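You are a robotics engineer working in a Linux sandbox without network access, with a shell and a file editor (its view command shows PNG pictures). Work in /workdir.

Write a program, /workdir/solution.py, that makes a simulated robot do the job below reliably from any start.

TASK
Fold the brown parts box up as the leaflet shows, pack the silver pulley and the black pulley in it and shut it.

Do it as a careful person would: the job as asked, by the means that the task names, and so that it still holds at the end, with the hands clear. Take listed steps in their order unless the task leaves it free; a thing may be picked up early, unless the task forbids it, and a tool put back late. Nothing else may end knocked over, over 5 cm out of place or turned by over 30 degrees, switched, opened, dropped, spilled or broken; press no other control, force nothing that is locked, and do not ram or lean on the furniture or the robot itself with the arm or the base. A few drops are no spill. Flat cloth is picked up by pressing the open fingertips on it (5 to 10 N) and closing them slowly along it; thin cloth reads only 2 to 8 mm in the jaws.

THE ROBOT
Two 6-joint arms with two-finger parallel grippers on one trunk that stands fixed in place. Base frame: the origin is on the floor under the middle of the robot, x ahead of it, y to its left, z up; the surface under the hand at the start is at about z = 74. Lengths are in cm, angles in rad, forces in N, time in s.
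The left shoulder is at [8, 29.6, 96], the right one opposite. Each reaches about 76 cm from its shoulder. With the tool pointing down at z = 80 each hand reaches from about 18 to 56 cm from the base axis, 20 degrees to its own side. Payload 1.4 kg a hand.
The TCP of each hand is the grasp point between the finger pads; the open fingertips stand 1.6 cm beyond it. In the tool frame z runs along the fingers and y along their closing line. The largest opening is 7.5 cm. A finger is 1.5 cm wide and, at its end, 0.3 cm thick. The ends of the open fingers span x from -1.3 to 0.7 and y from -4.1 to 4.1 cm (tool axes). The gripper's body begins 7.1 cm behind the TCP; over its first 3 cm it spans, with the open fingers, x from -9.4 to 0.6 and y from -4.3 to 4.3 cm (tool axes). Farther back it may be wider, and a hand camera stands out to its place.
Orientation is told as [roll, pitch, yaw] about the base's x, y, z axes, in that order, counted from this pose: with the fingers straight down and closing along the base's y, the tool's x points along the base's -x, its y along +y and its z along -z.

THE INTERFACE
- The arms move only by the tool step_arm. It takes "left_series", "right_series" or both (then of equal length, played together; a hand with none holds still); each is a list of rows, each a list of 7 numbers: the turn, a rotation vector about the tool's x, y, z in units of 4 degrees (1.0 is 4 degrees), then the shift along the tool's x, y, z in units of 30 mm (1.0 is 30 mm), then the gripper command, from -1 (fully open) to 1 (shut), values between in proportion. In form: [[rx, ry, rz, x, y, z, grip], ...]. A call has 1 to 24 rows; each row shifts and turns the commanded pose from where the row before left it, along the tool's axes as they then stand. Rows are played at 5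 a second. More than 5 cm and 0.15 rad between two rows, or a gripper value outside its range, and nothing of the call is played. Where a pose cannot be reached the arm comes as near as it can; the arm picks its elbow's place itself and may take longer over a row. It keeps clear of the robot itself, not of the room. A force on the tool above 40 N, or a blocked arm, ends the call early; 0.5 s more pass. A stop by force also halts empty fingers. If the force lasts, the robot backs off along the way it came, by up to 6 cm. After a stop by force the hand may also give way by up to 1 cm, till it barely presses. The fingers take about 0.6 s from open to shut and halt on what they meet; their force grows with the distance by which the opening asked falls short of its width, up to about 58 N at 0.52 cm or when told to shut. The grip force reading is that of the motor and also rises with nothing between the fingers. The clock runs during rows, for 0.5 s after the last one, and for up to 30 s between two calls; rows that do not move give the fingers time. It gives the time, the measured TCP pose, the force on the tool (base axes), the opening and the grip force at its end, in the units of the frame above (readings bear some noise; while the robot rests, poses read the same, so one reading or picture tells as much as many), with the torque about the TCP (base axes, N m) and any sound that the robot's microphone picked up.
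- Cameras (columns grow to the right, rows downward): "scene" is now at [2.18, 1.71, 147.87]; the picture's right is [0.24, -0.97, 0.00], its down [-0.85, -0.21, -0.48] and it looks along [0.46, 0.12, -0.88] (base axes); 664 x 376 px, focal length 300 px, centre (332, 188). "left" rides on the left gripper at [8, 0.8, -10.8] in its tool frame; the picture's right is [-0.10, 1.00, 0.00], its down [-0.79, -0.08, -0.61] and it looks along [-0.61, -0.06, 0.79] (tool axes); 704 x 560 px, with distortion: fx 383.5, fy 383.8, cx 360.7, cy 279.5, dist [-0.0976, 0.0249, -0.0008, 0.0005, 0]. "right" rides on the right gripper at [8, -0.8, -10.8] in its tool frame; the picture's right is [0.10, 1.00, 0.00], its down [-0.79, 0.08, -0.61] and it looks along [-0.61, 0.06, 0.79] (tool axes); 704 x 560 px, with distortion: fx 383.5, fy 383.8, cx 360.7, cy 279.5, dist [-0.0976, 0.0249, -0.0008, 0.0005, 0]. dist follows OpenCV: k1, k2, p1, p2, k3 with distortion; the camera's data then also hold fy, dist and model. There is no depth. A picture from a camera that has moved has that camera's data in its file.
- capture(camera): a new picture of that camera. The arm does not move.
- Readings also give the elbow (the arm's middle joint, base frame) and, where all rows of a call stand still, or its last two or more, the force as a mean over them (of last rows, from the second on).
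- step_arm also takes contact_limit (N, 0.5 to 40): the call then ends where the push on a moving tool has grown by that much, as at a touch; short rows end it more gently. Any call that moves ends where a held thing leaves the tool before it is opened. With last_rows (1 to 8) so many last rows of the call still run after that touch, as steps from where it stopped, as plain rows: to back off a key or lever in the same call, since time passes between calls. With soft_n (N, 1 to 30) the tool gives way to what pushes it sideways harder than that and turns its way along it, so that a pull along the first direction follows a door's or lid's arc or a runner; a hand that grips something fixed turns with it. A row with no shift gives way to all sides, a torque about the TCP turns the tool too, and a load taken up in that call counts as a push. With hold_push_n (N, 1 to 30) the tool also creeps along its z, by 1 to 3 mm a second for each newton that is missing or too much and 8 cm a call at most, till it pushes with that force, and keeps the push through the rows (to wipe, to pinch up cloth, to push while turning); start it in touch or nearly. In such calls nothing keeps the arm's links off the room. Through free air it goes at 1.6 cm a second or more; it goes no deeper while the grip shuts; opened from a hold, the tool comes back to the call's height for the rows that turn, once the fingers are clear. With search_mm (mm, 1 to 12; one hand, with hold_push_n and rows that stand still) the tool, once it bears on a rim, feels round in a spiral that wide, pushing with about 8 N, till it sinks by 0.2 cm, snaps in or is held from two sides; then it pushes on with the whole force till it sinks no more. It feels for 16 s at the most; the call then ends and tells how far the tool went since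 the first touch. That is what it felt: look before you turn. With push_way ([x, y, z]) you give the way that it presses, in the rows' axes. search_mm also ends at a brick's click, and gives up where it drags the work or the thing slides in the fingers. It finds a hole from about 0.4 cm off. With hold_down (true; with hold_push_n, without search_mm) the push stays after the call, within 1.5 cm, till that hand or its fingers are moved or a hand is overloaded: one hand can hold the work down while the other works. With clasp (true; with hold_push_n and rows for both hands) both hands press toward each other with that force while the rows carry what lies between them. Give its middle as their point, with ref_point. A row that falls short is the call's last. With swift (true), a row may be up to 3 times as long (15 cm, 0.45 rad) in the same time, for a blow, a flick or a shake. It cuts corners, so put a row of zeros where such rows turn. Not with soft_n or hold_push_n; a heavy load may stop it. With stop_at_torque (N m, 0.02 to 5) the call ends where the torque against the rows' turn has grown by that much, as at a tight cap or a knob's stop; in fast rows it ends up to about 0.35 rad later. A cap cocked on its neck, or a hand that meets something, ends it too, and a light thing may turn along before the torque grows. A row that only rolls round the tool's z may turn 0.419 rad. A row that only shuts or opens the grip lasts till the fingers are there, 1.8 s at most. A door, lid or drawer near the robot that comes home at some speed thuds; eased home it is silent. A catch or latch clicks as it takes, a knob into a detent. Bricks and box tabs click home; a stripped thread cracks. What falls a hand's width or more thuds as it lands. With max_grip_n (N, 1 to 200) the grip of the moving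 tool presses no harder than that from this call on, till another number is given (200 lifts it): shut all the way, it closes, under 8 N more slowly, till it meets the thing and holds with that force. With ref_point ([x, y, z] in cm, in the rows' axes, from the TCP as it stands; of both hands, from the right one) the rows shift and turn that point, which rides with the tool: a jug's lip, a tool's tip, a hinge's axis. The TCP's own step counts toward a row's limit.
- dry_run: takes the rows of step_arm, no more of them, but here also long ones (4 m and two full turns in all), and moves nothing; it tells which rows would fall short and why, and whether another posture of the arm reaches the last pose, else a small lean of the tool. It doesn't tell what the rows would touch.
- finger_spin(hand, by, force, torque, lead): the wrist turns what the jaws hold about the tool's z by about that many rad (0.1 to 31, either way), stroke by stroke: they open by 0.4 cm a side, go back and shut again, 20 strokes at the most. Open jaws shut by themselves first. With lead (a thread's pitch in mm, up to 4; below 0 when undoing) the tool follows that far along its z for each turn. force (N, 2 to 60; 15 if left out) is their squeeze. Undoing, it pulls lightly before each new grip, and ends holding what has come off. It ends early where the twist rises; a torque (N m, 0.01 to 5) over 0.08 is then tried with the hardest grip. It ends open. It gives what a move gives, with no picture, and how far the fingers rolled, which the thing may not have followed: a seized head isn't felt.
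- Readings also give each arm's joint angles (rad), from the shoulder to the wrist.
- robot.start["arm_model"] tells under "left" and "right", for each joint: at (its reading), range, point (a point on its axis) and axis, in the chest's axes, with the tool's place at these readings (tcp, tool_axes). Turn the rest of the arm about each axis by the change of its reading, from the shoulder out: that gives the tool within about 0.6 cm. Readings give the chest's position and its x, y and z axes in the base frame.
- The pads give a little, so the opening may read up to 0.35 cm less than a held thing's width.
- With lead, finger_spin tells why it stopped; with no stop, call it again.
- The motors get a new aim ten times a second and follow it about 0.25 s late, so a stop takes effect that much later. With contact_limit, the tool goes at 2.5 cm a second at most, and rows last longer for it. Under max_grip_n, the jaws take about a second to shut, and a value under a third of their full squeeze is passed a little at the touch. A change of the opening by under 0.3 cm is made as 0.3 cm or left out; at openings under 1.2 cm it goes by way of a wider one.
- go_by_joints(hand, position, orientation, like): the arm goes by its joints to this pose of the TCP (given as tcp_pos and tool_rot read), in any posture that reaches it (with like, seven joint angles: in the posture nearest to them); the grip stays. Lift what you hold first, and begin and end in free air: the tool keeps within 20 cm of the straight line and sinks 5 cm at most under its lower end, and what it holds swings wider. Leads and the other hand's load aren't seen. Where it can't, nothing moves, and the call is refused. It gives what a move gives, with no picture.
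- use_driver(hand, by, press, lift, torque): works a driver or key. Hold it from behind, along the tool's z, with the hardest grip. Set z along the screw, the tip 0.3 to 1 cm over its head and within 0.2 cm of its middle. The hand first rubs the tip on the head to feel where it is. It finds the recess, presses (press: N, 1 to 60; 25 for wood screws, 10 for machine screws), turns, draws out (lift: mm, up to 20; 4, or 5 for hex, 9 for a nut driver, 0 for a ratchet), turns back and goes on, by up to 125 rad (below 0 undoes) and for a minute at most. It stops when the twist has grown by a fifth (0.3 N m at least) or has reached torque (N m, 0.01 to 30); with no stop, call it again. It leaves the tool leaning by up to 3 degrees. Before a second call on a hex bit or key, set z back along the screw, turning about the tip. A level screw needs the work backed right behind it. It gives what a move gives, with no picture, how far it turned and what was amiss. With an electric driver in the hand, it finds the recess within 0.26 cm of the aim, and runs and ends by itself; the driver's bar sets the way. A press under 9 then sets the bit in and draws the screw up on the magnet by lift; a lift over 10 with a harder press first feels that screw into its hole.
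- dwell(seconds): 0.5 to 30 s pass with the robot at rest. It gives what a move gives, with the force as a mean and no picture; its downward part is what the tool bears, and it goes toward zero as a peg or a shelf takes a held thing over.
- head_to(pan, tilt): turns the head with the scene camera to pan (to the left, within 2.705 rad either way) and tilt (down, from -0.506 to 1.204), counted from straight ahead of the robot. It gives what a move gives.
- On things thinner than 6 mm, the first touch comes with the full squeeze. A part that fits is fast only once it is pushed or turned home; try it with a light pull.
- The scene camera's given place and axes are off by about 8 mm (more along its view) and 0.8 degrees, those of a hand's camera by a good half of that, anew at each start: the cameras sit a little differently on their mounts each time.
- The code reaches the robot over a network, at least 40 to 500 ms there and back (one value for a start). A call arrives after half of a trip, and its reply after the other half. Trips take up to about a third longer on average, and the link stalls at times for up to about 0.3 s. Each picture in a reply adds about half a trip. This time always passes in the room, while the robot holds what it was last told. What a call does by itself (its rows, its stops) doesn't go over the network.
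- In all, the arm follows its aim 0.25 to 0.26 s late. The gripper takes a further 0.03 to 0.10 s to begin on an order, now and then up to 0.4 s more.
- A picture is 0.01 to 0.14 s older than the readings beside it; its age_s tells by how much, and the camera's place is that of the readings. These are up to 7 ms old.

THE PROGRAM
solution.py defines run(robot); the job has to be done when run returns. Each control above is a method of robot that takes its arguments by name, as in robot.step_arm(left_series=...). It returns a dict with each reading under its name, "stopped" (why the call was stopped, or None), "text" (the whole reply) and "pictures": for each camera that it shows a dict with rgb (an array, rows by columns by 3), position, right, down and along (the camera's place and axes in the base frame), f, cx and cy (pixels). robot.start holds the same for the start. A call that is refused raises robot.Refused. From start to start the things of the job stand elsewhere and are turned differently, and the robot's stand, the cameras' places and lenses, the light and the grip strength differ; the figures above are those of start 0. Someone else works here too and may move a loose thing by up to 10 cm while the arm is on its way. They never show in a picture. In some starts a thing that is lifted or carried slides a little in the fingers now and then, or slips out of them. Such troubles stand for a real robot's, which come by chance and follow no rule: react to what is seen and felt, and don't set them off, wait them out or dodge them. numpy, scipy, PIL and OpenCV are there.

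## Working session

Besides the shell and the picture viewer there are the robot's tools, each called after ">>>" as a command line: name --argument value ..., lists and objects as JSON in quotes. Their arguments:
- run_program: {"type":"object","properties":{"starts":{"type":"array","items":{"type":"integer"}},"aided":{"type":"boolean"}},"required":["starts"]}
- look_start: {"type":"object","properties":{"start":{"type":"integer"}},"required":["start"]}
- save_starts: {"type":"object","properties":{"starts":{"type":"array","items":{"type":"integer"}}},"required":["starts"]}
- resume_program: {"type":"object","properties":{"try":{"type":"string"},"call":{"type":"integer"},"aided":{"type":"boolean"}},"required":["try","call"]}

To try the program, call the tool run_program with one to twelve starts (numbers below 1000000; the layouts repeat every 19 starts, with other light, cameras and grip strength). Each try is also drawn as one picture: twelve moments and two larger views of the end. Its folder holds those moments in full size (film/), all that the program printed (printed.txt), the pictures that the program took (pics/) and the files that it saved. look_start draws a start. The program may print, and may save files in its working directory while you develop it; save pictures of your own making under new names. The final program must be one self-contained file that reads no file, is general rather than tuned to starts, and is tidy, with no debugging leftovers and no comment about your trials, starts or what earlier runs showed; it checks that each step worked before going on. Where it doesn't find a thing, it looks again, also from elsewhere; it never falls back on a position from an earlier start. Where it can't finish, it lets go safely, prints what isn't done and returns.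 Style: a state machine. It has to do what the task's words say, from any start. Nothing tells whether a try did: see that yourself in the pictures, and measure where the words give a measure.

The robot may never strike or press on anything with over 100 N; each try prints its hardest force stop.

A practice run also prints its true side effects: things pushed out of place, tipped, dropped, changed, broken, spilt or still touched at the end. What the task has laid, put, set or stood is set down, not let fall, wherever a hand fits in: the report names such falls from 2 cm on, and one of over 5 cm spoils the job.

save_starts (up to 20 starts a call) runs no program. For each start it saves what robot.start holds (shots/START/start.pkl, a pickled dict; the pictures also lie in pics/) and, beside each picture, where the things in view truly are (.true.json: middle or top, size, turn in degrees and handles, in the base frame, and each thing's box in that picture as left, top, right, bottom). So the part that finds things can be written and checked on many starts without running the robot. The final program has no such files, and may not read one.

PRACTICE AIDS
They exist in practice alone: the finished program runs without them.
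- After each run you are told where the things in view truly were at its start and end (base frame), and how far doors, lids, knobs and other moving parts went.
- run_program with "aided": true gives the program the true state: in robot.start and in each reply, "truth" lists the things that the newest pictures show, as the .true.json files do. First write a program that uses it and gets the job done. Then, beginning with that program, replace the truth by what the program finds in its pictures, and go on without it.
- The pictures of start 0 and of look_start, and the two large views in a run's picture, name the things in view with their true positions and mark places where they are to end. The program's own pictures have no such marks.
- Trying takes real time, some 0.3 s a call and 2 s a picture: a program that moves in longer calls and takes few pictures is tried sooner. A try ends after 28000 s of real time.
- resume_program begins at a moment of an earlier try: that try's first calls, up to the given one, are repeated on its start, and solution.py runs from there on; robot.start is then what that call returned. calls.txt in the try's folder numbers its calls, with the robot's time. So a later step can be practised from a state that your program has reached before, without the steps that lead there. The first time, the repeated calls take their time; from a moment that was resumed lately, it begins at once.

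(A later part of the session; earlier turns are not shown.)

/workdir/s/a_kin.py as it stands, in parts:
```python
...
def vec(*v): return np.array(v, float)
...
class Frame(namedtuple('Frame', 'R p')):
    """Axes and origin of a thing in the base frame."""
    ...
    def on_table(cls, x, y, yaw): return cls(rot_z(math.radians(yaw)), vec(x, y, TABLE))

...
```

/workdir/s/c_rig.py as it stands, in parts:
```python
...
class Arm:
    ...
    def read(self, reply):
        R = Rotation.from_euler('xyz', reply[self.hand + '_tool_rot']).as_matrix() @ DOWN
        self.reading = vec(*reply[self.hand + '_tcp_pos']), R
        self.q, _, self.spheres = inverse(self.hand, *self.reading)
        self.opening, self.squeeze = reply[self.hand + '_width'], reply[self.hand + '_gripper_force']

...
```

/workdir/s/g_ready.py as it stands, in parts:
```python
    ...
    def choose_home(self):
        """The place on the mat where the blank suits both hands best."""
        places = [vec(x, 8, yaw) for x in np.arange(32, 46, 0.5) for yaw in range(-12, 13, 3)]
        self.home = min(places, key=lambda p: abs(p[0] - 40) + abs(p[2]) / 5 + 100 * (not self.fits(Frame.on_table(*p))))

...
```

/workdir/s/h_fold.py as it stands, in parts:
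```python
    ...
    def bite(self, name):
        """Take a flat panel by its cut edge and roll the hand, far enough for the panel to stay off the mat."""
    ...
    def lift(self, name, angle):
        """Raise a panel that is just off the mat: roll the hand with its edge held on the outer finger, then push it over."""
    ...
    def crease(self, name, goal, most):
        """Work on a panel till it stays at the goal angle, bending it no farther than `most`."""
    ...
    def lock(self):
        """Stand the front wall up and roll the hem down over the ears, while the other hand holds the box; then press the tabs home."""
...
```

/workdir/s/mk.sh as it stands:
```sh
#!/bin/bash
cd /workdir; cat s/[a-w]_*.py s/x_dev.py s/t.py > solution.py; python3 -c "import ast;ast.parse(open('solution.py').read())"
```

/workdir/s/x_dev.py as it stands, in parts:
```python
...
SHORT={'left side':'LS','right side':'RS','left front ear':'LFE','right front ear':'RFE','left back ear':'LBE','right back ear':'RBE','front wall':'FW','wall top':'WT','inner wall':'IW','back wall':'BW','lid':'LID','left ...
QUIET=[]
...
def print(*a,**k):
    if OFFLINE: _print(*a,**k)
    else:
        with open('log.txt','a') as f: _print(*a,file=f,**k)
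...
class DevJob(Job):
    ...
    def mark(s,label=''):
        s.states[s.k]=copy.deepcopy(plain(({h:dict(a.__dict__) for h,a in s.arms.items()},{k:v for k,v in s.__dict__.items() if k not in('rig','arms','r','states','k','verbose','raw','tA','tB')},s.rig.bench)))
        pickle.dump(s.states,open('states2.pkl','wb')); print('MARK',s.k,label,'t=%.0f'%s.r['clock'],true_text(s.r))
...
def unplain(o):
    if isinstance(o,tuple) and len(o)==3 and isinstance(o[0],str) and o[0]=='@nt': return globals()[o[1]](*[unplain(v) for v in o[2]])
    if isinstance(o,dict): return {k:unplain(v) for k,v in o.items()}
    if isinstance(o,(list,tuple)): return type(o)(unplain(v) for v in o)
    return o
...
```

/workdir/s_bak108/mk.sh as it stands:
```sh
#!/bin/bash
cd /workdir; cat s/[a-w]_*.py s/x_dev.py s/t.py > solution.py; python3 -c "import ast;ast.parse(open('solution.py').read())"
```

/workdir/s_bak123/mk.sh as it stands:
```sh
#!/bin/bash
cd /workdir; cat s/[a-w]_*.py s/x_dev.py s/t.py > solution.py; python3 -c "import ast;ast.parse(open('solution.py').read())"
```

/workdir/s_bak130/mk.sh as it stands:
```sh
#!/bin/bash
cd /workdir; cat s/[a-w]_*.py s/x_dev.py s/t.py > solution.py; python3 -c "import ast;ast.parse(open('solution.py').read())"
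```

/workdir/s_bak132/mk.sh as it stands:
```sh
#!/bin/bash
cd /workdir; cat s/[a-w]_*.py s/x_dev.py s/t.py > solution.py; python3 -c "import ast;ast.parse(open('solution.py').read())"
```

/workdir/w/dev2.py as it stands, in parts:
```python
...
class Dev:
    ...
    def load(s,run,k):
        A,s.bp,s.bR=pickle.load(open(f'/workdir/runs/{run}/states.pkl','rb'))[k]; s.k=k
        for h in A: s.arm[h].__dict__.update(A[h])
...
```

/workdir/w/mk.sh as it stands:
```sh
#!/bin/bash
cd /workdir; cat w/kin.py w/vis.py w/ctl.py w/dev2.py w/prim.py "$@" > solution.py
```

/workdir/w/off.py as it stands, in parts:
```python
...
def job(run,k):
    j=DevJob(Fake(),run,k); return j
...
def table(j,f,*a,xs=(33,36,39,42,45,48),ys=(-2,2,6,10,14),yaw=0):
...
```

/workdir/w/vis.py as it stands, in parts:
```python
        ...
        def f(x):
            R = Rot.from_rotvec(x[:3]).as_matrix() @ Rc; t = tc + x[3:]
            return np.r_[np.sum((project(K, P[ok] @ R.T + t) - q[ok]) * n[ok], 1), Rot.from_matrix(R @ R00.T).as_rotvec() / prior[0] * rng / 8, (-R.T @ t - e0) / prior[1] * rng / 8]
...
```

```bash
cd /workdir; cat > w/e.py <<'E'
exec(open('/workdir/w/off.py').read())
j=job('147_start7',518)
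for yaw in (0,15):
    table(j,'lock',xs=(33,36,39,42,45,48),ys=(0,4,8,12,16),yaw=yaw)
E
time python3 w/e.py; cat s/g_ready.py
```

```text
lock () yaw 0
0 [0.22 0.22 0.22 0.22 0.22 0.22]
4 [0.22 0.22 0.22 0.22 0.22 0.22]
8 [0.22 0.22 0.22 0.22 0.22 0.22]
12 [0.22 0.22 0.22 0.22 0.22 0.22]
16 [0.2  0.22 0.22 0.22 0.21 -inf]
lock () yaw 15
0 [0.22 0.22 0.22 0.22 0.22 0.22]
4 [0.22 0.22 0.22 0.22 0.22 0.22]
8 [0.22 0.22 0.22 0.22 0.22 0.22]
12 [0.21 0.22 0.22 0.22 0.22 0.22]
16 [0.2  0.22 0.22 0.22 0.22 0.22]
    # ---- getting ready

    def survey(self):
        """Find the blank and what stands round it with the scene camera."""
        self.rig.rest()
        for pan, tilt in ((0.1, 1.02), (0.45, 0.95), (-0.3, 0.95)):
            self.rig.call('head_to', pan=pan, tilt=tilt)
            self.scene, self.box = None, Frame.on_table(42, 15, 0)
            view = self.view('scene')
            view.box = search_box(view, self.angles, 22, 60)
            fit_box([view], self.angles, FIXED, (24, 12, 6, 3))
            if view.fit(self.angles) > 0.45:
                self.box, self.rig.bench = view.box.flat(), Bench(view)
                return self.spot_pulleys(view)
        raise Setback('the blank is not in sight')

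    def viewpoints(self, hand, height, count=8):
        """Poses in which a hand's camera sees much of the blank, with the joints as different as may be."""
        arm, random = self.arms[hand], np.random.default_rng(0)
        tips = random.uniform((27, -15, TABLE + height), (56, 40, TABLE + height + 5), (2500, 3))
        axes = np.array([tool(*angles) for angles in random.uniform((-120, -30, -28), (120, 20, 28), (len(tips), 3))])
        seen = arm.mount.into(np.einsum('nji,nkj->nki', axes, self.box.out(RIM[RIM_CREASE == 0][::4]) - tips[:, None]) + TIP)
        u, v = np.moveaxis(np.abs(seen[..., :2] / np.maximum(seen[..., 2:], 0.1) + [0, 0.3]), -1, 0)
        merit = np.sum((u < 0.8) * (v < 0.36) * np.minimum(1, 25 / np.linalg.norm(seen, axis=-1)), 1) * (self.rig.room(hand, tips, axes)[0] > 0.2)
        good = np.argsort(-merit)[:max(20, np.sum(merit > 0.55 * merit.max()))]
        joints, chosen = arm.posture(tips[good], axes[good])[0] * [2, 2, 2, 1, 1, 0.7], [0]
        while len(chosen) < count:
            chosen.append(np.argmax(cdist(joints, joints[chosen]).min(1)))
        return [(tips[i], axes[i]) for i in good[chosen]]

    def calibrate(self, hand, height):
        """Learn from a hand's pictures of the blank where its camera and fingertips truly are."""
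        arm, sightings = self.arms[hand], []
        first = not arm.offset.any()
        for tip, R in self.viewpoints(hand, height):
            self.rig.travel(hand, tip, R, OPEN)
            view = self.view(hand)
            arm.find_fingertips(view)
            view.play = vec(0.08, 0.08, 0.1, 3, 3, 2)
            if first:
                view.box = search_box(view, self.angles, 6, 9)
            fit_box([view], self.angles, FIXED, (40, 24, 24, 12, 6, 3, 2))
            self.note('sighting', hand, view.fit(self.angles), self.box.into(view.box.p), np.degrees(rotvec(view.box.R @ self.box.R.T)))
            if view.fit(self.angles) > 0.45:
                sightings.append((arm.q, view.camera_for(self.box)))
                if first:
                    arm.calibrate(sightings)
        self.rig.park(hand)
        before = self.box
        self.sense()
        if apart(self.box, before) > 0.7 or len(sightings) < 4:
            arm.forget(first)
            raise Setback(f'the {hand} hand has not seen the blank well')
        self.box = before
        self.note('calibrated', hand, arm.calibrate(sightings), np.degrees(arm.offset), arm.shift, len(arm.apexes), np.std(arm.apexes, 0))

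    def calibrate_scene(self):
        view = self.view('scene')
        view.play = vec(0.015, 0.015, 0.06, 1.5, 1.5, 1)
        fit_box([view], self.angles, FIXED, (24, 12, 6, 3, 2))
        self.scene = view.camera_for(self.box)

    def choose_home(self):
        """The place on the mat where the blank suits both hands best."""
        places = [vec(x, 8, yaw) for x in np.arange(32, 46, 0.5) for yaw in range(-12, 13, 3)]
        self.home = min(places, key=lambda p: abs(p[0] - 40) + abs(p[2]) / 5 + 100 * (not self.fits(Frame.on_table(*p))))

    # ---- the pulleys

    def spot_pulleys(self, view=None):
        """Note where the loose pulleys lie, and return the places of those that are in the box."""
        if view is None:
            self.rig.rest()
        places = self.rig.bench.spot_pulleys(view or self.view('scene'), self.arms.values())
        self.note('pulleys', places)
        if len(places) < 2:
            raise Setback('a pulley is not in sight')
        inside = [(np.abs(self.box.into(vec(*place, TABLE))[:2]) < (8, 7)).all() and self.angles['front wall'] > 80 for place in places]
        self.rig.bench.pulleys = [place for place, packed in zip(places, inside) if not packed]
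        return [place for place, packed in zip(places, inside) if packed]

    def grasp_at(self, place, upright):
        """The best hand and tool axes for a pulley at a place, and their worth."""
        grasps = [(hand, tool(yaw, pitch)) for hand in SIGN for yaw in range(-180, 180, 15) for pitch in ((0, -10, 10) if upright else (0, -15, -28, -40, 15, 28))]
        options = [(hand, [Way(self.box.into(vec(*place, TABLE) + grip_offset(R) + Z * dz), self.box.R.T @ R, OPEN) for dz in (0, 8)],
                    0.15 * abs(R[2, 0]) + 0.15 * (hand == 'left')) for hand, R in grasps]
        bench, loose = self.rig.bench, self.rig.bench.pulleys
        bench.pulleys = [other for other in loose if other is not place]
        others = [vec(*other, TABLE) + ring(PULLEY_RADIUS, z) for other in bench.pulleys for z in (1, PULLEY_HEIGHT)]
        worth, i = self.best(options, np.concatenate([Shape(self.angles).rims(), *map(self.box.into, others)]))
        bench.pulleys = loose
        return *grasps[i], worth

    def take(self, place, upright):
        """Pick up the pulley that lies near a place by its rim."""
        bench = self.rig.bench
        bench.pulleys = [other for other in bench.pulleys if other is not place]
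        hand, R, worth = self.grasp_at(place, upright)
        self.note('grasp', hand, place, R[:, 0], float(worth))
        if worth == -np.inf:
            raise Setback('the hands do not reach a pulley')
        arm = self.arms[hand]
        self.rig.park(OTHER[hand])

        def way(lift, width=None, rows=1): return Way(self.box.into(vec(*place, TABLE) + grip_offset(R) + Z * lift), self.box.R.T @ R, width, rows=rows)
        self.approach(hand, way(8, OPEN))
        for reach, lift in ((3, 3.2), (1.5, 0)):
            place = ring_place(self.view(hand), place, reach)
            self.note('ring', place)
            if place is None:
                raise Setback('the pulley has moved')
            self.steer(hand, [way(lift, rows=5)], tries=2, max_grip_n=200)
        self.move(hand, [way(0, 0.0, 6), way(0, 0.0, 3)], max_grip_n=45)
        self.load = hand
        self.move(hand, [way(1.5, rows=3)])
        self.note('gripped', arm.opening, arm.squeeze)
        self.check_load()

    def check_load(self):
        if not 4.4 < self.arms[self.load].opening < 5.7:
            raise Setback('the pulley is not in the fingers')

    def put(self, spots):
        """Carry the pulley to the best of some spots, as low as what lies between allows, and set it down there."""
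        hand, arm, rims = self.load, self.arms[self.load], Shape(self.angles).rims()
        (tip, R), wide = arm.goal, arm.opening + 1.4
        tops = np.r_[self.box.out(Shape(self.angles).points()), [vec(*place, TABLE + PULLEY_HEIGHT) for place in self.rig.bench.pulleys + [(0, 0)]]]
        options = []
        for spot, spin in product(spots, range(-120, 121, 15)):
            end, shares = spot + grip_offset(about(Z, spin) @ R), np.linspace(0, 1, 7)
            line = tip + np.outer(shares, end - tip)
            near = cdist(line[:, :2], tops[:, :2]) < 6 + np.linalg.norm(line[1] - line[0])
            line[:, 2] = np.clip(np.where(near, tops[:, 2], TABLE).max(1), TABLE, TABLE + 4.2) + 2 + grip_offset(R)[2]
            track = [*zip(line, shares), (end + Z * 8, 1), (end, 1)]
            options.append((hand, [Way(self.box.into(p), self.box.R.T @ about(Z, t * spin) @ R, wide) for p, t in track], 0.0002 * abs(spin)))
        worth, i = self.best(options, rims)
        self.note('put', float(worth), options[i][1][-1].tip)
        if worth == -np.inf:
            raise Setback('the hand does not reach a place for the pulley')
        *track, above, down = [way._replace(width=None) for way in options[i][1]]
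        for stage in (track[:1], track[1:3], track[3:5], track[5:]):
            self.steer(hand, [way._replace(rows=3) for way in stage], axes=Z)
            self.check_load()
        self.steer(hand, track[-1:], tries=2)
        self.set_down(hand, down, wide)

    def set_down(self, hand, way, wide):
        arm = self.arms[hand]
        self.steer(hand, [way._replace(tip=way.tip + Z * 0.8, rows=5)])
        self.move(hand, [way._replace(push=-Z * 6, rows=5), way._replace(push=-Z * 2, rows=3)])
        arm.width, self.load = arm.opening, None
        self.move(hand, [way._replace(width=wide, rows=4), way._replace(tip=way.tip + Z * 8, rows=6)], max_grip_n=200)

    def in_the_way(self, place): return place[1] > -23 or self.grasp_at(place, True)[2] < 0.15

    def clear_away(self):
        """Put the pulleys where they are out of the way and easy to pick up."""
        bench = self.rig.bench
        for _ in range(5):
            self.spot_pulleys()
            pending = [place for place in bench.pulleys if self.in_the_way(place)]
            if not pending:
                return
            self.take(min(pending, key=lambda place: place[1]), False)
            spots = np.array([(x, y, TABLE) for x in range(30, 50, 3) for y in ((-26, -29) if self.load == 'right' else (-3, -6, -9))], float)
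            self.put(spots[(bench.on_mat(spots) > 4) & (bench.gap(spots) > 7) & (cdist(spots, self.box.out(RIM)).min(1) > 5)])
        raise Setback('the pulleys are still in the way')

    def pack(self):
        for _ in range(5):
            packed = self.spot_pulleys()
            if len(packed) == 2:
                return
            self.take(self.rig.bench.pulleys[0], True)
            spots = self.box.out([(x, 1.5, CARD) for x in (-3.7, 3.7)])
            self.put(sorted(spots, key=lambda spot: -min([np.linalg.norm(spot[:2] - place) for place in packed], default=0))[:2 - len(packed)])
        raise Setback('the pulleys are not both in the box')

real	0m6.598s
user	0m6.441s
sys	0m0.126s
```

```bash
cd /workdir; grep -n "class Bench" -A62 s/d_eye.py | cut -c1-220; python3 - <<'E'
exec(open('/workdir/w/off.py').read())
b=pickle.load(open('w/benches.pkl','rb')); print(type(b), len(b)); x=b[0]; print(type(x), str(x)[:300])
E
```

```text
221:class Bench:
222-    """The mat, and the leaflet and the loose pulleys on it."""
223-
224-    def __init__(self, view):
225-        self.pulleys = []
226-        blank = cv2.convexHull(view.project(view.box.out(RIM)).astype('i4'))
227-        covered = cv2.fillConvexPoly(np.zeros(view.mat.shape, 'u1'), blank, 1)
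228-        beside = (cv2.dilate(covered, disc(15)) > 0) & view.mat
229-        mat = view.mat & (np.abs(view.red - np.median(view.red[beside])) < 0.22)
230-        labels = cv2.connectedComponents(cv2.morphologyEx(mat.astype('u1'), cv2.MORPH_OPEN, disc(5)), connectivity=4)[1]
231-        main = labels == np.argmax(np.bincount(labels[beside])[1:]) + 1
232-        corners = cv2.convexHull(np.argwhere(main | (covered > 0) & view.card)[:, ::-1].astype('i4'))
233-        self.outline = view.on_level(corners, TABLE)[:, :2].astype('f4')
234-
235-        def border(inset):
236-            return np.array([vec(0, y, 0) + unit(LEAFLET_TOP) * inset for y in np.linspace(-20, 20, 20)] +
237-                            [LEAFLET_TOP * t + Y * side * (LEAFLET_HALF - inset) for t in np.linspace(0.04, 0.25, 6) for side in (-1, 1)])
238-        contrast, place = cv2.GaussianBlur((~view.card & ~view.mat).astype('f4') - view.mat, (0, 0), 1), vec(66, 15, 0)
239-        for inset, reaches, steps in ((2, (24, 33, 36), (1.5, 1.5, 4)), (0.6, (2, 2, 4), (0.25, 0.5, 1))):
240-            places, scores = search(view, contrast, border(inset), border(-inset), *map(around, place, reaches, steps))
241-            place = places[np.argmax(scores)]
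242-        self.leaflet = Frame.on_table(*place)
243-
244-    def on_mat(self, points):
245-        """How far inside the mat's edge points lie."""
246-        return np.array([cv2.pointPolygonTest(self.outline, (float(p[0]), float(p[1])), True) for p in points])
247-
248-    def leaflet_gap(self, points):
249-        x, y, z = np.moveaxis(self.leaflet.into(points), -1, 0)
250-        return np.max([(z * LEAFLET_TOP[0] - x * LEAFLET_TOP[2]) / np.linalg.norm(LEAFLET_TOP), np.abs(y) - LEAFLET_HALF, z - LEAFLET_TOP[2]], 0)
251-
252-    def gap(self, points):
253-        """How far points are from the leaflet and the loose pulleys."""
254-        return np.min([self.leaflet_gap(points)] + [np.maximum(np.linalg.norm(points[..., :2] - place, axis=-1) - PULLEY_RADIUS, points[..., 2] - TABLE - PULLEY_HEIGHT)
255-                                                    for place in self.pulleys], 0)
256-
257-    def spot_pulleys(self, view, arms):
258-        """The two best round things in a scene picture that are neither mat nor card, nor part of an arm or the leaflet."""
259-        dark = view.rgb[..., 0] < 0.45 * view.level
260-        contrast = cv2.GaussianBlur((~view.mat & (~view.card | dark | (view.red > 0.35))).astype('f4'), (0, 0), 0.7)
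261-        places, scores = search(view, contrast, np.r_[ring(0.8, 2.4, 6), ring(2, 2.4)], ring(4.2, 1.6), np.arange(16, 80, 0.5), np.arange(-50, 50, 0.5))
262-        found = []
263-        while len(found) < 2 and scores.max() > 0.4:
264-            top = vec(*places[np.argmax(scores), :2], TABLE + PULLEY_HEIGHT)
265-            scores[np.linalg.norm(places[:, :2] - top[:2], axis=1) < 4] = 0
266-            sight = top + np.outer(np.arange(60), unit(view.camera.p - top))
267-            hidden = min(self.leaflet_gap(sight).min(), *((cdist(sight, arm.spheres) - RADII).min() for arm in arms)) < 2.5
268-            if self.on_mat([top])[0] > 0 and not hidden:
269-                found.append(top[:2])
270-        return found
271-
272-
273-def ring_place(view, near, reach, level=0.0):
274-    """The place of the pulley whose red ring a hand's picture shows within that reach of a place, or None."""
275-    contrast, top = np.clip(view.red, 0, 0.5).astype('f4'), level + PULLEY_HEIGHT
276-    for reach, step in ((reach, 0.25), (0.3, 0.05)):
277-        places, scores = search(view, contrast, ring(1.5, top), np.r_[ring(0.9, top), ring(2.1, top)], around(near[0], reach, step), around(near[1], reach, step))
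278-        near = places[np.argmax(scores), :2]
279-    return near if scores.max() > 0.2 else None
<class 'dict'> 19
<class 'tuple'> ('@nt', 'mkbench', [{'pulleys': [], 'outline': array([[ 18.61, -33.89],
       [ 18.28, -33.44],
       [ 18.22, -33.22],
       [ 18.19, -27.89],
       [ 18.35,  48.67],
       [ 18.47,  49.31],
       [ 26.07,  53.46],
       [ 30.56,  52.2 ],
       [ 32.  ,  51.72],
       [ 93.42,   0.43],
   
```

```bash
cd /workdir; cat > w/chain.py <<'E'
exec(open('/workdir/w/off.py').read())
B=unplain(pickle.load(open('/workdir/w/benches.pkl','rb')))
def chain(n):
    j=job('147_start7',518); j.rig.bench=B[n]; B[n].pulleys=[vec(36,-26),vec(45,-26)]
    j.angles=dict.fromkeys(j.angles,0.0); j.choose_home(); j.box=Frame.on_table(*j.home)
    out=[f'L{n} leaflet {B[n].leaflet.p[:2]} {B[n].leaflet.yaw:.0f} home {j.home}:']
    def note(*a):
        if a[0]=='relocate': out.append(f'[{a[2]:.2f}>{a[3]}]')
        if a[0]=='worth': out.append('%.2f'%a[2]); raise Stop
    j.note=note; j.drag=lambda g: setattr(j,'box',g)
    def step(label,f,*a,**then):
        out.append(label)
        try: f(*a)
        except Stop: pass
        except Setback: out.append('XXX')
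        j.angles.update({k:then[v] for k,v in SHORT.items() if v in then})
    step('RS',j.pinch_at,'right side',RS=90,RFE=-22,RBE=-22); step('LS',j.pinch_at,'left side',LS=90,LFE=-22,LBE=-22)
    for e in ('right front ear','right back ear','left front ear','left back ear'): step(SHORT[e],j.fold_ear,e,**{SHORT[e]:90})
    step('IW',j.pinch_at,'inner wall',IW=45,WT=45); step('FW',j.pinch_at,'front wall',FW=28); step('lock',j.lock,FW=90,IW=90,WT=90)
    step('FL',j.pinch_at,'flap',FL=50); step('RW',j.pinch_at,'right wing',RW=94); step('LW',j.pinch_at,'left wing',LW=94)
    step('BW',j.raise_back,BW=25); step('lid',j.close_lid)
    print(' '.join(out),flush=True)
for n in map(int,sys.argv[1:]): chain(n)
E
(OMP_NUM_THREADS=1 nohup python3 w/chain.py 16 1 10 0 9 6 7 12 > w/chain.txt 2>&1 &) 
cat > s/t.py <<'E'
def run(robot):
    j=DevJob(robot,'147_start7',518); j.verbose=True
    QUIET.extend('LS RS LBE RBE LFE RFE'.split())
    j.lock(); j.mark('locked')
    j.verbose=False; QUIET.extend('FW WT IW'.split())
    j.crease('flap',48,105)
    j.crease('right wing',92,165)
    j.crease('left wing',92,165)
E
sh s/mk.sh
```

```text
(no output)
```

>>> resume_program --try "147_start7" --call 518 --aided true

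```text
start 7: the program crashed; ended at 1688 s after 140 calls; force stops 0; side effects: pk box right dust is still touched; picture: runs/150_start7/film.png
truly, at the start (base frame, cm): brown parts box middle [42.1, 16.7, 74.1], turned 5.0 degrees; silver pulley middle [63.1, -7.9, 75.3], turned -171.0 degrees; brown parts box inside top [42.1, 16.8, 74.3], turned 5.0 degrees; black pulley middle [42.4, -9.2, 75.3], turned -85.0 degrees; brown parts box left back ear middle [30.3, 25.7, 74.1], turned to 0.0 degrees (shut 90.0, open 0.0); brown parts box left side middle [31.1, 15.7, 74.1], turned to 0.0 degrees (shut 90.0, open 0.0); brown parts box back wall middle [41.3, 26.8, 74.1], turned to -0.0 degrees (shut 90.0, open 0.0); brown parts box left lid wing middle [30.3, 35.7, 74.1], turned to 0.0 degrees (shut 90.0, open 0.0); brown parts box lid middle [40.5, 36.3, 74.1], turned to 0.0 degrees (shut 90.0, open 0.0); brown parts box left front ear middle [32.0, 5.5, 74.1], turned to 0.0 degrees (shut 90.0, open 0.0); brown parts box front wall middle [43.0, 6.6, 74.1], turned to -0.0 degrees (shut 90.0, open 0.0); brown parts box right back ear middle [52.3, 27.6, 74.1], turned to 0.0 degrees (shut 90.0, open 0.0); brown parts box wall top middle [43.2, 4.3, 74.1], turned to 0.0 degrees (shut 90.0, open 0.0); brown parts box right side middle [53.2, 17.6, 74.1], turned to 0.0 degrees (shut 90.0, open 0.0); brown parts box inner wall middle [43.4, 2.1, 74.1], turned to 0.0 degrees (shut 90.0, open 0.0); brown parts box right lid wing middle [50.6, 37.4, 74.1], turned to 0.0 degrees (shut 90.0, open 0.0)
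truly, at the end (base frame, cm): brown parts box middle [41.7, 8.5, 74.2], turned 6.0 degrees; silver pulley middle [48.7, -24.8, 75.3], turned 176.0 degrees; brown parts box inside top [41.6, 8.7, 74.3], turned 6.0 degrees; black pulley middle [36.5, -24.9, 75.3], turned -84.0 degrees; brown parts box right lid wing middle [49.4, 29.4, 75.1], turned to 38.9 degrees (shut 90.0, open 0.0); brown parts box lid middle [39.6, 28.2, 74.1], turned to 0.0 degrees (shut 90.0, open 0.0); brown parts box lid flap middle [38.8, 36.6, 75.4], turned to 57.5 degrees (shut 90.0, open 0.0); brown parts box right back ear middle [47.7, 17.1, 76.1], turned to 88.6 degrees (shut 90.0, open 0.0); brown parts box back wall middle [40.6, 18.6, 74.2], turned to -0.0 degrees (shut 90.0, open 0.0); brown parts box left lid wing middle [29.5, 27.4, 74.2], turned to 0.2 degrees (shut 90.0, open 0.0); brown parts box right side middle [50.8, 9.5, 76.1], turned to 90.0 degrees (shut 90.0, open 0.0); brown parts box left side middle [32.5, 7.6, 76.1], turned to 88.8 degrees (shut 90.0, open 0.0); brown parts box inner wall middle [42.4, 1.1, 76.3], turned to 99.4 degrees (shut 90.0, open 0.0); brown parts box wall top middle [42.5, 0.7, 78.1], turned to 79.4 degrees (shut 90.0, open 0.0); leaflet middle [86.9, 21.6, 87.3], turned -110.0 degrees
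truly, parts that move: brown parts box left back ear turns from 90 (shut) to 0 (open) degrees: 0 at the start, 0 to 88.6 on the way, 88.2 at the end; brown parts box left side turns from 90 (shut) to 0 (open) degrees: 0 at the start, 0 to 89 on the way, 88.8 at the end; brown parts box back wall turns from 90 (shut) to 0 (open) degrees: -0 at the start, -0.9 to 2.1 on the way, -0 at the end; brown parts box left lid wing turns from 90 (shut) to 0 (open) degrees: 0 at the start, 0 to 0.2 on the way, 0.2 at the end; brown parts box lid turns from 90 (shut) to 0 (open) degrees: 0 at the start, -0.2 to 0.1 on the way, 0 at the end; brown parts box left front ear turns from 90 (shut) to 0 (open) degrees: 0 at the start, 0 to 99.7 on the way, 89.5 at the end; brown parts box front wall turns from 90 (shut) to 0 (open) degrees: -0 at the start, -0.1 to 90.7 on the way, 89.3 at the end; brown parts box right back ear turns from 90 (shut) to 0 (open) degrees: 0 at the start, 0 to 89.1 on the way, 88.6 at the end
Traceback (most recent call last):
  File "solution.py", line 1828, in run
    j.crease('right wing',92,165)
    ~~~~~~~~^^^^^^^^^^^^^^^^^^^^^
  File "solution.py", line 1399, in crease
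    self.bend_over(name, most)
    ~~~~~~~~~~~~~~^^^^^^^^^^^^
  File "solution.py", line 1377, in bend_over
    roll, width = self.push_over(pinch, now, height - 0.4, min(angle, 140), press)
                  ~~~~~~~~~~~~~~^^^^^^^^^^^^^^^^^^^^^^^^^^^^^^^^^^^^^^^^^^^^^^^^^^
  File "solution.py", line 1349, in push_over
    self.move(pinch.hand, [pinch.way(min(roll, ROLL), width, press, 2) for roll, width in steps], max_grip_n=200)
    ~~~~~~~~~^^^^^^^^^^^^^^^^^^^^^^^^^^^^^^^^^^^^^^^^^^^^^^^^^^^^^^^^^^^^^^^^^^^^^^^^^^^^^^^^^^^^^^^^^^^^^^^^^^^^
  File "solution.py", line 1021, in move
    def move(self, hand, ways, **options): self.rig.move({hand: ways}, self.box, **options)
                                           ~~~~~~~~~~~~~^^^^^^^^^^^^^^^^^^^^^^^^^^^^^^^^^^^
  File "solution.py", line 360, in move
    self.play(tracks, **options)
    ~~~~~~~~~^^^^^^^^^^^^^^^^^^^
  File "solution.py", line 384, in play
    raise Setback(f'the move was cut short ({reply["stopped"] or "out of reach"})')
<run_path>.Setback: the move was cut short (stopped in row 6 (left hand): the arm was blocked (hand on something outside); the commanded pose is now the measured one)
```

```bash
cd /workdir; W=170 w/lg 150 | tail -n +16 | head -110; cat w/chain.txt
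```

```text
MARK 535 upright t=1328 FW=90 WT=52 IW=41 B(42.8,10.6,74.3,-1.0,1)
  536 r to [-0.   -7.    3.56] err [-0.19  0.23 -0.12] [ 1.9 -2.1 -0.3] w3.1/3.2 g0.6 F [ 3. -2.  0.] FW=91 WT=66 IW=47 B(42.8,10.6,74.1,-1.0,0)
  537 r to [ 0.   -7.05  3.22] err [-0.25  0.19 -0.12] [ 2.1 -1.8 -0.4] w2.5/2.7 g2.9 F [ 1. -4.  2.] FW=90 WT=75 IW=56 B(42.8,10.6,74.1,-1.0,0)
  538 r to [ 0.   -7.2   2.91] err [-0.17  0.36 -0.09] [ 2.4 -1.4  0. ] w2.3/2.3 g2.6 F [-1. -6.  2.] FW=91 WT=83 IW=59 B(42.8,10.6,74.1,-1.0,0)
   NOTE 539 stopped in row 3 (right hand): the held thing left the tool; the commanded pose is now the measured one
  539 r to [ 0.   -7.45  2.52] err [-0.11  0.05  0.25] [ 1.1 -1.4 -0.1] w1.6/1.7 g5.4 F [0. 0. 0.] FW=89 WT=90 IW=69 B(42.8,10.7,74.2,-1.0,0)
  542 r to [-0.   -7.77  2.23] err [-0.14  0.57  0.45] [ 1.6 -1.3  0. ] w1.6/1.1 g14.2 F [-5. -6.  5.] FW=90 WT=88 IW=71 B(42.8,10.7,74.1,-1.0,0)
  543 r to [ 0.   -7.81  2.43] err [-0.01  0.4   0.23] [ 1.7 -1.3 -0.1] w1.6/0.0 g12.4 F [-2. -1.  5.] FW=90 WT=88 IW=72 B(42.8,10.7,74.1,-1.0,0)
  544 r to [ 0.   -7.81  2.43] err [-0.13  0.27  0.23] [ 2.6 -0.8 -0.1] w1.2/0.0 g22.7 F [-4. -7.  6.] FW=89 WT=75 IW=94 B(42.8,10.7,74.1,-1.0,0)
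  545 r to [ 0.   -7.81  2.43] err [-0.05  0.15  0.26] [ 1.7 -0.8  0.5] w0.9/0.0 g35.2 F [-1.  0.  5.] FW=90 WT=70 IW=108 B(42.8,10.7,74.1,-1.0,0)
MARK 547 clamped t=1352 FW=90 WT=71 IW=109 B(42.8,11.0,74.4,0.0,2)
  548 r to [ 0.   -7.81  2.43] err [-0.28  0.57 -0.13] [ 1.9 -0.6  0.8] w0.9/0.0 g13.2 F [-1. -2. 12.] FW=90 WT=72 IW=107 B(42.8,11.1,74.2,0.0,1)
   NOTE 549 heard: click, click
  549 r to [ 0.   -7.78  2.26] err [-0.45  0.63 -0.4 ] [ 4.1  0.9 -0.6] w1.2/0.0 g28.4 F [-2. -4. 23.] FW=91 WT=81 IW=100 B(42.8,11.1,74.1,0.0,0)
  550 r to [-0.   -7.79  2.34] err [-0.79 -0.71 -1.3 ] [-0.8  0.3  0.1] w3.3/3.2 g0.1 F [3. 4. 3.] FW=89 WT=79 IW=99 B(42.8,11.1,74.1,0.0,0)
  see 553 right [-0.28 -1.31  0.2 ] 258/0.50 377/0.63
MARK 553 locked t=1362 FW=89 WT=79 IW=99 B(42.8,11.3,74.1,0.0,0)
553 pinch flap left [-3.   27.34  0.3 ] 0.0 
563 held flap 2.77 FL=37 B(42.8,11.3,74.2,0.0,0)
  see 566 left [-0.07 -0.65 -0.44] 196/0.67 490/0.65 FL=16 BAD RBE 92 true 89
MARK 566 flap t=1399 FL=17 B(42.9,11.1,74.1,0.0,0)
566 pinch flap left [-3.   27.34  0.3 ] 0.0 
574 holding 29.52 -0.37 0.55 
579 held flap 1.82 0.1 FL=22 B(42.9,10.6,74.2,0.0,0)
  see 582 left [-0.07 -0.49 -0.5 ] 173/0.67 491/0.66 FL=21 BAD RBE 92 true 89
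MARK 582 flap t=1446 FL=22 B(42.9,10.7,74.1,0.0,0)
582 pinch flap left [-3.   27.34  0.3 ] 0.0 
590 holding 47.24 2.5 0.72 
595 held flap 3.4 4.4 FL=71 B(43.2,9.8,74.2,1.0,0)
  see 598 left [-0.05 -0.55 -0.44] 286/0.42 562/0.57 FL=39
MARK 598 flap t=1499 FL=41 B(43.2,9.7,74.2,1.0,0)
598 pinch flap left [-3.   27.34  0.3 ] 0.0 
607 held flap 4.46 0.0 FL=98 B(43.2,9.7,74.2,1.0,0)
  see 611 left [-0.06 -0.59 -0.44] 298/0.44 539/0.59 FL=55
MARK 611 flap t=1537 FL=58 B(43.2,9.7,74.2,1.0,0)
611 pinch right wing left [ 8.68 23.3   0.3 ] 0.0 
619 held right wing 0.0 RW=2 FL=58 B(43.3,9.7,74.2,1.0,0)
  see 622 left [-0.14 -0.79 -0.39] 251/0.51 572/0.61 RW=2 BAD FL 52 true 58 BAD RS 86 true 90 BAD WT 76 true 79 BAD IW 98 true 99
MARK 622 right wing t=1564 RW=4 FL=58 B(43.2,9.6,74.2,1.0,0)
622 pinch right wing left [ 8.68 23.3   0.3 ] 0.0 
631 held right wing 2.77 RW=42 FL=58 B(43.2,9.6,74.2,1.0,0)
  see 634 left [-0.09 -0.76 -0.35] 263/0.47 572/0.60 RW=22 BAD FL 53 true 58 BAD RS 85 true 90 BAD WT 75 true 79 BAD IW 98 true 99
MARK 634 right wing t=1595 RW=20 FL=58 B(43.2,9.6,74.2,1.0,0)
634 pinch right wing left [ 8.68 23.3   0.3 ] 0.0 
642 holding 39.1 0.7 0.82 
647 held right wing 2.05 28.6 RW=59 FL=58 B(42.4,9.5,74.2,1.0,0)
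  see 650 left [-0.07 -0.67 -0.34] 343/0.32 639/0.52 RW=33 BAD FL 54 true 58 BAD RS 86 true 90 BAD WT 74 true 79 BAD IW 97 true 99
MARK 650 right wing t=1671 RW=31 FL=58 B(42.4,9.4,74.2,1.0,0)
650 pinch right wing left [ 8.68 23.3   0.3 ] 0.0 
   NOTE 658 stopped in row 6 (left hand): the arm was blocked (hand on something outside); the commanded pose is now the measured one
    self.play(tracks, **options)
    ~~~~~~~~~^^^^^^^^^^^^^^^^^^^
  File "solution.py", line 384, in play
    raise Setback(f'the move was cut short ({reply["stopped"] or "out of reach"})')
<run_path>.Setback: the move was cut short (stopped in row 6 (left hand): the arm was blocked (hand on something outside); the commanded pose is now the measured one)
L16 leaflet [51.  6.] -1 home [36.5  8.   0. ]: RS 0.18 LS 0.22 RFE [-0.06>[30.5  8.   0. ]] 0.15 RBE 0.19 LFE [-inf>[36.5  8.   8. ]] [-0.15>[38.5  8.   8. ]] [-0.09>[38.5  8.   8. ]] -0.09 LBE [-0.18>[36.5  8.   0. ]] -0.18 IW 0.17 FW 0.22 lock 0.22 FL 0.22 RW 0.22 LW 0.22 BW 0.19 lid [-0.18>[38.5  8.   8. ]] -0.18
L1 leaflet [52.75 20.  ] 1 home [38.  8.  0.]: RS 0.21 LS 0.22 RFE [-0.01>[32.  8.  0.]] 0.20 RBE 0.19 LFE [-inf>[38.  5.  8.]] [-0.09>[40.  5. 16.]] [-0.00>[40. -1. 16.]] 0.16 LBE [-0.21>[38.  8.  0.]] [-0.02>[38.  8.  0.]] -0.02 IW 0.22 FW 0.22 lock 0.22 FL 0.22 RW 0.22 LW 0.22 BW 0.19 lid [-inf>[38.  2.  0.]] [-0.17>[38.  2.  0.]] -0.17
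L10 leaflet [56.5  9.5] 21 home [34.5  8.   0. ]: RS 0.22 LS [-0.01>[34.5  8.   0. ]] -0.01 RFE 0.15 RBE 0.06 LFE [-0.86>[34.5  8.   0. ]] -0.86 LBE [-0.49>[34.5  8.   0. ]] -0.49 IW 0.22 FW 0.22 lock 0.22 FL 0.22 RW 0.22 LW [0.10>[36.5  8.   0. ]] 0.22 BW 0.16 lid [-inf>[36.5  8.   0. ]] XXX
L0 leaflet [57.75 18.  ] 18 home [39.5  8.   0. ]: RS 0.22 LS 0.17 RFE 0.12 RBE 0.06 LFE [-0.18>[39.5  5.   8. ]] [-0.06>[41.5  5.  16. ]] [0.01>[45.5  5.  16. ]] 0.10 LBE 0.05 IW 0.12 FW 0.12 lock 0.22 FL 0.22 RW 0.22 LW 0.22 BW [0.02>[39.5  8.   0. ]] 0.19 lid [-inf>[39.5  2.   8. ]] [-0.18>[39.5  2.   8. ]] -0.18
L9 leaflet [60.25 16.5 ] 4 home [40.  8.  0.]: RS 0.22 LS 0.17 RFE 0.12 RBE 0.14 LFE [-0.17>[42.  8.  0.]] [0.03>[42.  8.  0.]] 0.03 LBE 0.07 IW 0.17 FW 0.22 lock 0.22 FL 0.22 RW 0.22 LW 0.19 BW 0.19 lid [-inf>[42.  2.  0.]] [-0.17>[42.  2.  0.]] -0.17
L6 leaflet [61.  11.5] 0 home [35.  8.  0.]: RS 0.22 LS 0.11 RFE 0.15 RBE 0.17 LFE [-0.68>[35.  8.  8.]] [-0.22>[35.  8.  8.]] -0.22 LBE [-0.79>[35.  8. -8.]] [-0.13>[ 37.   8. -16.]] 0.11 IW 0.22 FW 0.22 lock 0.21 FL 0.22 RW 0.22 LW 0.21 BW 0.17 lid [-inf>[ 37.   8. -16.]] XXX
L7 leaflet [76.25 22.5 ] -19 home [41.5  8.   0. ]: RS 0.17 LS 0.14 RFE 0.10 RBE 0.12 LFE [-0.00>[43.5 11.   0. ]] [0.05>[49.5 11.   0. ]] 0.11 LBE 0.18 IW 0.12 FW 0.17 lock 0.21 FL 0.22 RW [-inf>[41.5  8.   0. ]] 0.22 LW 0.21 BW 0.19 lid [-inf>[41.5  2.   0. ]] [-0.17>[41.5  2.   0. ]] -0.17
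L12 leaflet [64.5  7. ] 18 home [40.  8.  0.]: RS 0.22 LS 0.17 RFE 0.12 RBE 0.12 LFE [-0.17>[40.  8.  0.]] -0.17 LBE 0.07 IW 0.18 FW 0.22 lock 0.22 FL 0.22 RW 0.22 LW 0.22 BW 0.19 lid [-inf>[40.  2.  0.]] [-0.17>[40.  2.  0.]] -0.17
```

```bash
cd /workdir; cat > s/t.py <<'E'
def run(robot):
    j=DevJob(robot,'150_start7',566); j.verbose=True
    QUIET.extend('LS RS LBE RBE LFE RFE FW WT IW'.split())
    j.lift('flap',105); j.mark('x')
    j.bite('right wing'); j.mark('x')
    j.lift('right wing',118); j.mark('x')
E
sh s/mk.sh
```

```text
(no output)
```

>>> resume_program --try "150_start7" --call 566 --aided true

```text
start 7: the program ran to its end; ended at 1556 s after 45 calls; force stops 0; side effects: none; picture: runs/151_start7/film.png
truly, at the start (base frame, cm): brown parts box middle [42.1, 16.7, 74.1], turned 5.0 degrees; silver pulley middle [63.1, -7.9, 75.3], turned -171.0 degrees; brown parts box inside top [42.1, 16.8, 74.3], turned 5.0 degrees; black pulley middle [42.4, -9.2, 75.3], turned -85.0 degrees; brown parts box left back ear middle [30.3, 25.7, 74.1], turned to 0.0 degrees (shut 90.0, open 0.0); brown parts box left side middle [31.1, 15.7, 74.1], turned to 0.0 degrees (shut 90.0, open 0.0); brown parts box back wall middle [41.3, 26.8, 74.1], turned to -0.0 degrees (shut 90.0, open 0.0); brown parts box left lid wing middle [30.3, 35.7, 74.1], turned to 0.0 degrees (shut 90.0, open 0.0); brown parts box lid middle [40.5, 36.3, 74.1], turned to 0.0 degrees (shut 90.0, open 0.0); brown parts box left front ear middle [32.0, 5.5, 74.1], turned to 0.0 degrees (shut 90.0, open 0.0); brown parts box front wall middle [43.0, 6.6, 74.1], turned to -0.0 degrees (shut 90.0, open 0.0); brown parts box right back ear middle [52.3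, 27.6, 74.1], turned to 0.0 degrees (shut 90.0, open 0.0); brown parts box wall top middle [43.2, 4.3, 74.1], turned to 0.0 degrees (shut 90.0, open 0.0); brown parts box right side middle [53.2, 17.6, 74.1], turned to 0.0 degrees (shut 90.0, open 0.0); brown parts box inner wall middle [43.4, 2.1, 74.1], turned to 0.0 degrees (shut 90.0, open 0.0); brown parts box right lid wing middle [50.6, 37.4, 74.1], turned to 0.0 degrees (shut 90.0, open 0.0)
truly, at the end (base frame, cm): brown parts box middle [42.4, 10.7, 74.2], turned -1.0 degrees; silver pulley middle [48.7, -24.8, 75.3], turned 176.0 degrees; brown parts box inside top [42.4, 10.9, 74.3], turned -1.0 degrees; black pulley middle [36.5, -24.9, 75.3], turned -84.0 degrees; brown parts box right lid wing middle [52.6, 30.6, 74.8], turned to 26.6 degrees (shut 90.0, open 0.0); brown parts box lid middle [42.5, 30.5, 74.1], turned to 0.0 degrees (shut 90.0, open 0.0); brown parts box lid flap middle [42.6, 39.5, 74.7], turned to 22.7 degrees (shut 90.0, open 0.0); brown parts box right back ear middle [49.4, 18.5, 76.1], turned to 88.7 degrees (shut 90.0, open 0.0); brown parts box back wall middle [42.5, 20.9, 74.2], turned to -0.0 degrees (shut 90.0, open 0.0); brown parts box left lid wing middle [32.4, 30.8, 74.2], turned to 0.1 degrees (shut 90.0, open 0.0); brown parts box right side middle [51.5, 10.6, 76.1], turned to 90.0 degrees (shut 90.0, open 0.0); brown parts box left back ear middle [35.5, 18.7, 76.1], turned to 88.4 degrees (shut 90.0, open 0.0); brown parts box left side middle [33.2, 10.8, 76.1], turned to 88.9 degrees (shut 90.0, open 0.0); brown parts box inner wall middle [42.3, 3.3, 76.3], turned to 99.4 degrees (shut 90.0, open 0.0); brown parts box wall top middle [42.3, 2.9, 78.1],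 turned to 79.4 degrees (shut 90.0, open 0.0); leaflet middle [86.9, 21.6, 87.3], turned -110.0 degrees
truly, parts that move: brown parts box left back ear turns from 90 (shut) to 0 (open) degrees: 0 at the start, 0 to 88.6 on the way, 88.4 at the end; brown parts box left side turns from 90 (shut) to 0 (open) degrees: 0 at the start, 0 to 88.9 on the way, 88.9 at the end; brown parts box back wall turns from 90 (shut) to 0 (open) degrees: -0 at the start, -0.9 to 2.1 on the way, -0 at the end; brown parts box left lid wing turns from 90 (shut) to 0 (open) degrees: 0 at the start, 0 to 0.1 on the way, 0.1 at the end; brown parts box lid turns from 90 (shut) to 0 (open) degrees: 0 at the start, -0.2 to 0.2 on the way, 0 at the end; brown parts box left front ear turns from 90 (shut) to 0 (open) degrees: 0 at the start, 0 to 90.6 on the way, 89.5 at the end; brown parts box front wall turns from 90 (shut) to 0 (open) degrees: -0 at the start, -0 to 90.7 on the way, 89.3 at the end; brown parts box right back ear turns from 90 (shut) to 0 (open) degrees: 0 at the start, 0 to 88.9 on the way, 88.7 at the end
```

```bash
cd /workdir; W=170 w/lg 151 | head -110
```

```text
== /workdir/runs/151_start7
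566 pinch flap left [-3.   27.34  0.3 ] 0.0 
  see 569 left [-0.13 -0.82 -0.45] 210/0.71 480/0.67
  570 l to [-3.   27.61  0.31] err [ 0.05  0.06 -0.31] [-1.5 -0.3 -0.1] w7.2/7.1 g0.1 F [-0.  4. 21.] FL=17 B(42.9,11.1,74.2,0.0,0)
  571 l to [-3.   27.08  0.31] err [ 0.15  1.09 -0.18] [ 1.8 -0.5  0.3] w2.8/0.0 g5.1 F [ 0.  3. 20.] FL=23 B(42.9,10.4,74.2,0.0,0)
  572 l to [-3.   28.99  0.46] err [ 0.15 -0.64 -0.28] [-2.8 -0.4  0.4] w2.8/0.0 g4.9 F [ 1. -0. 22.] FL=25 B(42.9,10.4,74.2,0.0,0)
  573 l to [-3.   28.98  0.55] err [ 0.12 -0.65 -0.24] [-3.1 -0.4  0.5] w2.8/0.0 g4.2 F [ 1.  0. 21.] FL=29 B(42.9,10.4,74.2,0.0,0)
  574 l to [-3.   28.94  0.64] err [ 0.13 -0.65 -0.23] [-3.2 -0.4  0.5] w2.8/0.0 g3.4 F [ 0.  0. 21.] FL=33 B(42.9,10.4,74.2,0.0,0)
574 holding 29.52 -0.34 0.55 
   NOTE 575 stopped in row 8 (left hand): the held thing left the tool; the commanded pose is now the measured one
  575 l to [-3.   28.81  1.05] err [-0.03 -0.4   0.26] [-2.  -0.1  0.2] w2.7/2.7 g4.5 F [ 1. -0.  1.] FL=53 B(42.7,10.5,74.1,0.0,0)
  577 l to [-3.   28.76  1.08] err [-0.07 -0.42 -0.2 ] [-2.2 -0.2  0.5] w2.6/2.7 g0.1 F [-1. -3. 22.] FL=24 B(42.7,10.6,74.2,0.0,0)
  578 l to [-3.   28.62  0.98] err [-0.07 -0.41 -0.22] [-2.4 -0.1  0.4] w2.2/2.3 g0.0 F [-0. -3. 23.] FL=24 B(42.7,10.6,74.2,0.0,0)
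  579 l to [-3.   28.43  0.84] err [-0.04 -0.39 -0.2 ] [-2.6 -0.1  0.5] w1.8/1.9 g0.0 F [-0. -3. 23.] FL=24 B(42.7,10.6,74.2,0.0,0)
580 held flap 1.82 0.1 FL=24 B(42.7,10.7,74.2,0.0,0)
  see 583 left [-0.09 -0.62 -0.44] 166/0.66 488/0.68 FL=22 BAD RBE 92 true 89
MARK 583 x t=1446 FL=23 B(42.7,10.7,74.1,0.0,0)
583 pinch right wing left [ 8.68 23.3   0.3 ] 0.0 
  see 586 left [-0.24 -0.93 -0.42] 252/0.76 492/0.69
  587 l to [10.53 23.3   1.2 ] err [0.14 0.12 0.52] [-0.1 -0.4  0.4] w4.2/4.1 g0.0 F [0. 1. 1.] FL=23 B(42.7,10.7,74.1,0.0,0)
  588 l to [ 9.23 23.3   0.  ] err [0.88 0.05 0.21] [ 0.4 -1.8  0.1] w4.2/4.1 g1.6 F [5. 0. 5.] FL=23 B(42.7,10.7,74.1,0.0,0)
  589 l to [ 9.74 23.3   0.13] err [ 0.24 -0.1  -0.54] [ 0.  -0.7 -0.1] w4.2/4.1 g0.1 F [ 3. -0. 25.] FL=23 B(42.7,10.7,74.2,0.0,0)
  590 l to [ 9.74 23.3   0.13] err [-0.14 -0.07 -0.52] [0.2 0.1 0. ] w3.3/0.0 g20.4 F [ 3. -0. 26.] FL=23 B(42.8,10.7,74.2,0.0,0)
  591 l to [ 9.08 23.3   1.17] err [ 0.36 -0.05 -0.27] [ 0.1 -0.5  0.1] w2.7/0.0 g21.8 F [ 1.  0. 16.] RW=38 FL=23 B(42.7,10.6,74.2,0.0,0)
592 held right wing 2.74 RW=38 FL=23 B(42.7,10.6,74.2,0.0,0)
  see 595 left [-0.17 -0.75 -0.34] 188/0.74 490/0.67 RW=17 BAD RS 86 true 90
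MARK 595 x t=1479 RW=18 FL=23 B(42.7,10.6,74.2,0.0,0)
595 pinch right wing left [ 8.68 23.3   0.3 ] 0.0 
  see 598 left [-0.13 -0.77 -0.39] 237/0.79 482/0.64 BAD RS 85 true 90
  599 l to [ 8.93 23.3   0.32] err [-0.32 -0.17 -0.42] [-0.6  0.6 -0.1] w7.1/7.1 g0.1 F [ 2. -0. 22.] RW=18 FL=23 B(42.7,10.6,74.2,0.0,0)
  600 l to [ 8.4  23.3   0.32] err [ 0.6  -0.39 -0.4 ] [-0.9 -1.3  0. ] w2.9/0.0 g4.4 F [ 0.  1. 19.] RW=22 FL=23 B(42.4,10.3,74.2,1.0,0)
  601 l to [10.28 23.3   0.46] err [-1.23 -0.31 -0.48] [-0.7  2.4  0.1] w2.9/0.0 g3.9 F [ 3. -0. 21.] RW=25 FL=23 B(42.4,10.3,74.2,1.0,0)
  602 l to [10.27 23.3   0.55] err [-1.37 -0.33 -0.55] [-0.8  3.   0. ] w2.8/0.0 g3.5 F [ 3. -0. 22.] RW=29 FL=23 B(42.4,10.3,74.2,1.0,0)
  603 l to [10.23 23.3   0.64] err [-1.4  -0.26 -0.56] [-0.5  3.   0.1] w2.8/0.0 g2.3 F [-0. -1. 23.] RW=33 FL=23 B(42.4,10.3,74.2,1.0,0)
603 holding 31.2 -0.27 0.61 
  604 l to [10.06 23.3   1.11] err [-1.15 -0.26 -0.21] [-0.1  3.1  0.2] w2.8/2.7 g2.6 F [-6. -2. 22.] RW=48 FL=23 B(42.4,10.3,74.2,1.0,0)
  605 l to [10.   23.3   1.06] err [-1.1  -0.25 -0.16] [-0.1  2.7  0.2] w2.8/2.6 g9.3 F [-7. -3. 22.] RW=48 FL=23 B(42.4,10.3,74.2,1.0,0)
  606 l to [ 9.78 23.3   0.9 ] err [-0.54 -0.23  0.22] [-0.   1.2  0.2] w2.2/2.0 g11.9 F [-6. -2. 22.] RW=53 FL=23 B(42.3,10.5,74.2,0.0,0)
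  607 l to [ 9.42 23.3   0.64] err [ 0.29 -0.21  0.9 ] [ 0.  -1.   0.1] w1.5/1.1 g23.5 F [-5. -3. 23.] RW=61 FL=23 B(42.5,10.7,74.2,-1.0,0)
608 held right wing 1.52 23.9 RW=61 FL=23 B(42.5,10.7,74.2,-1.0,0)
  see 611 left [-0.08 -0.67 -0.36] 278/0.43 565/0.59 RW=27 BAD RS 85 true 90
MARK 611 x t=1556 RW=27 FL=23 B(42.4,10.7,74.2,-1.0,0)
```

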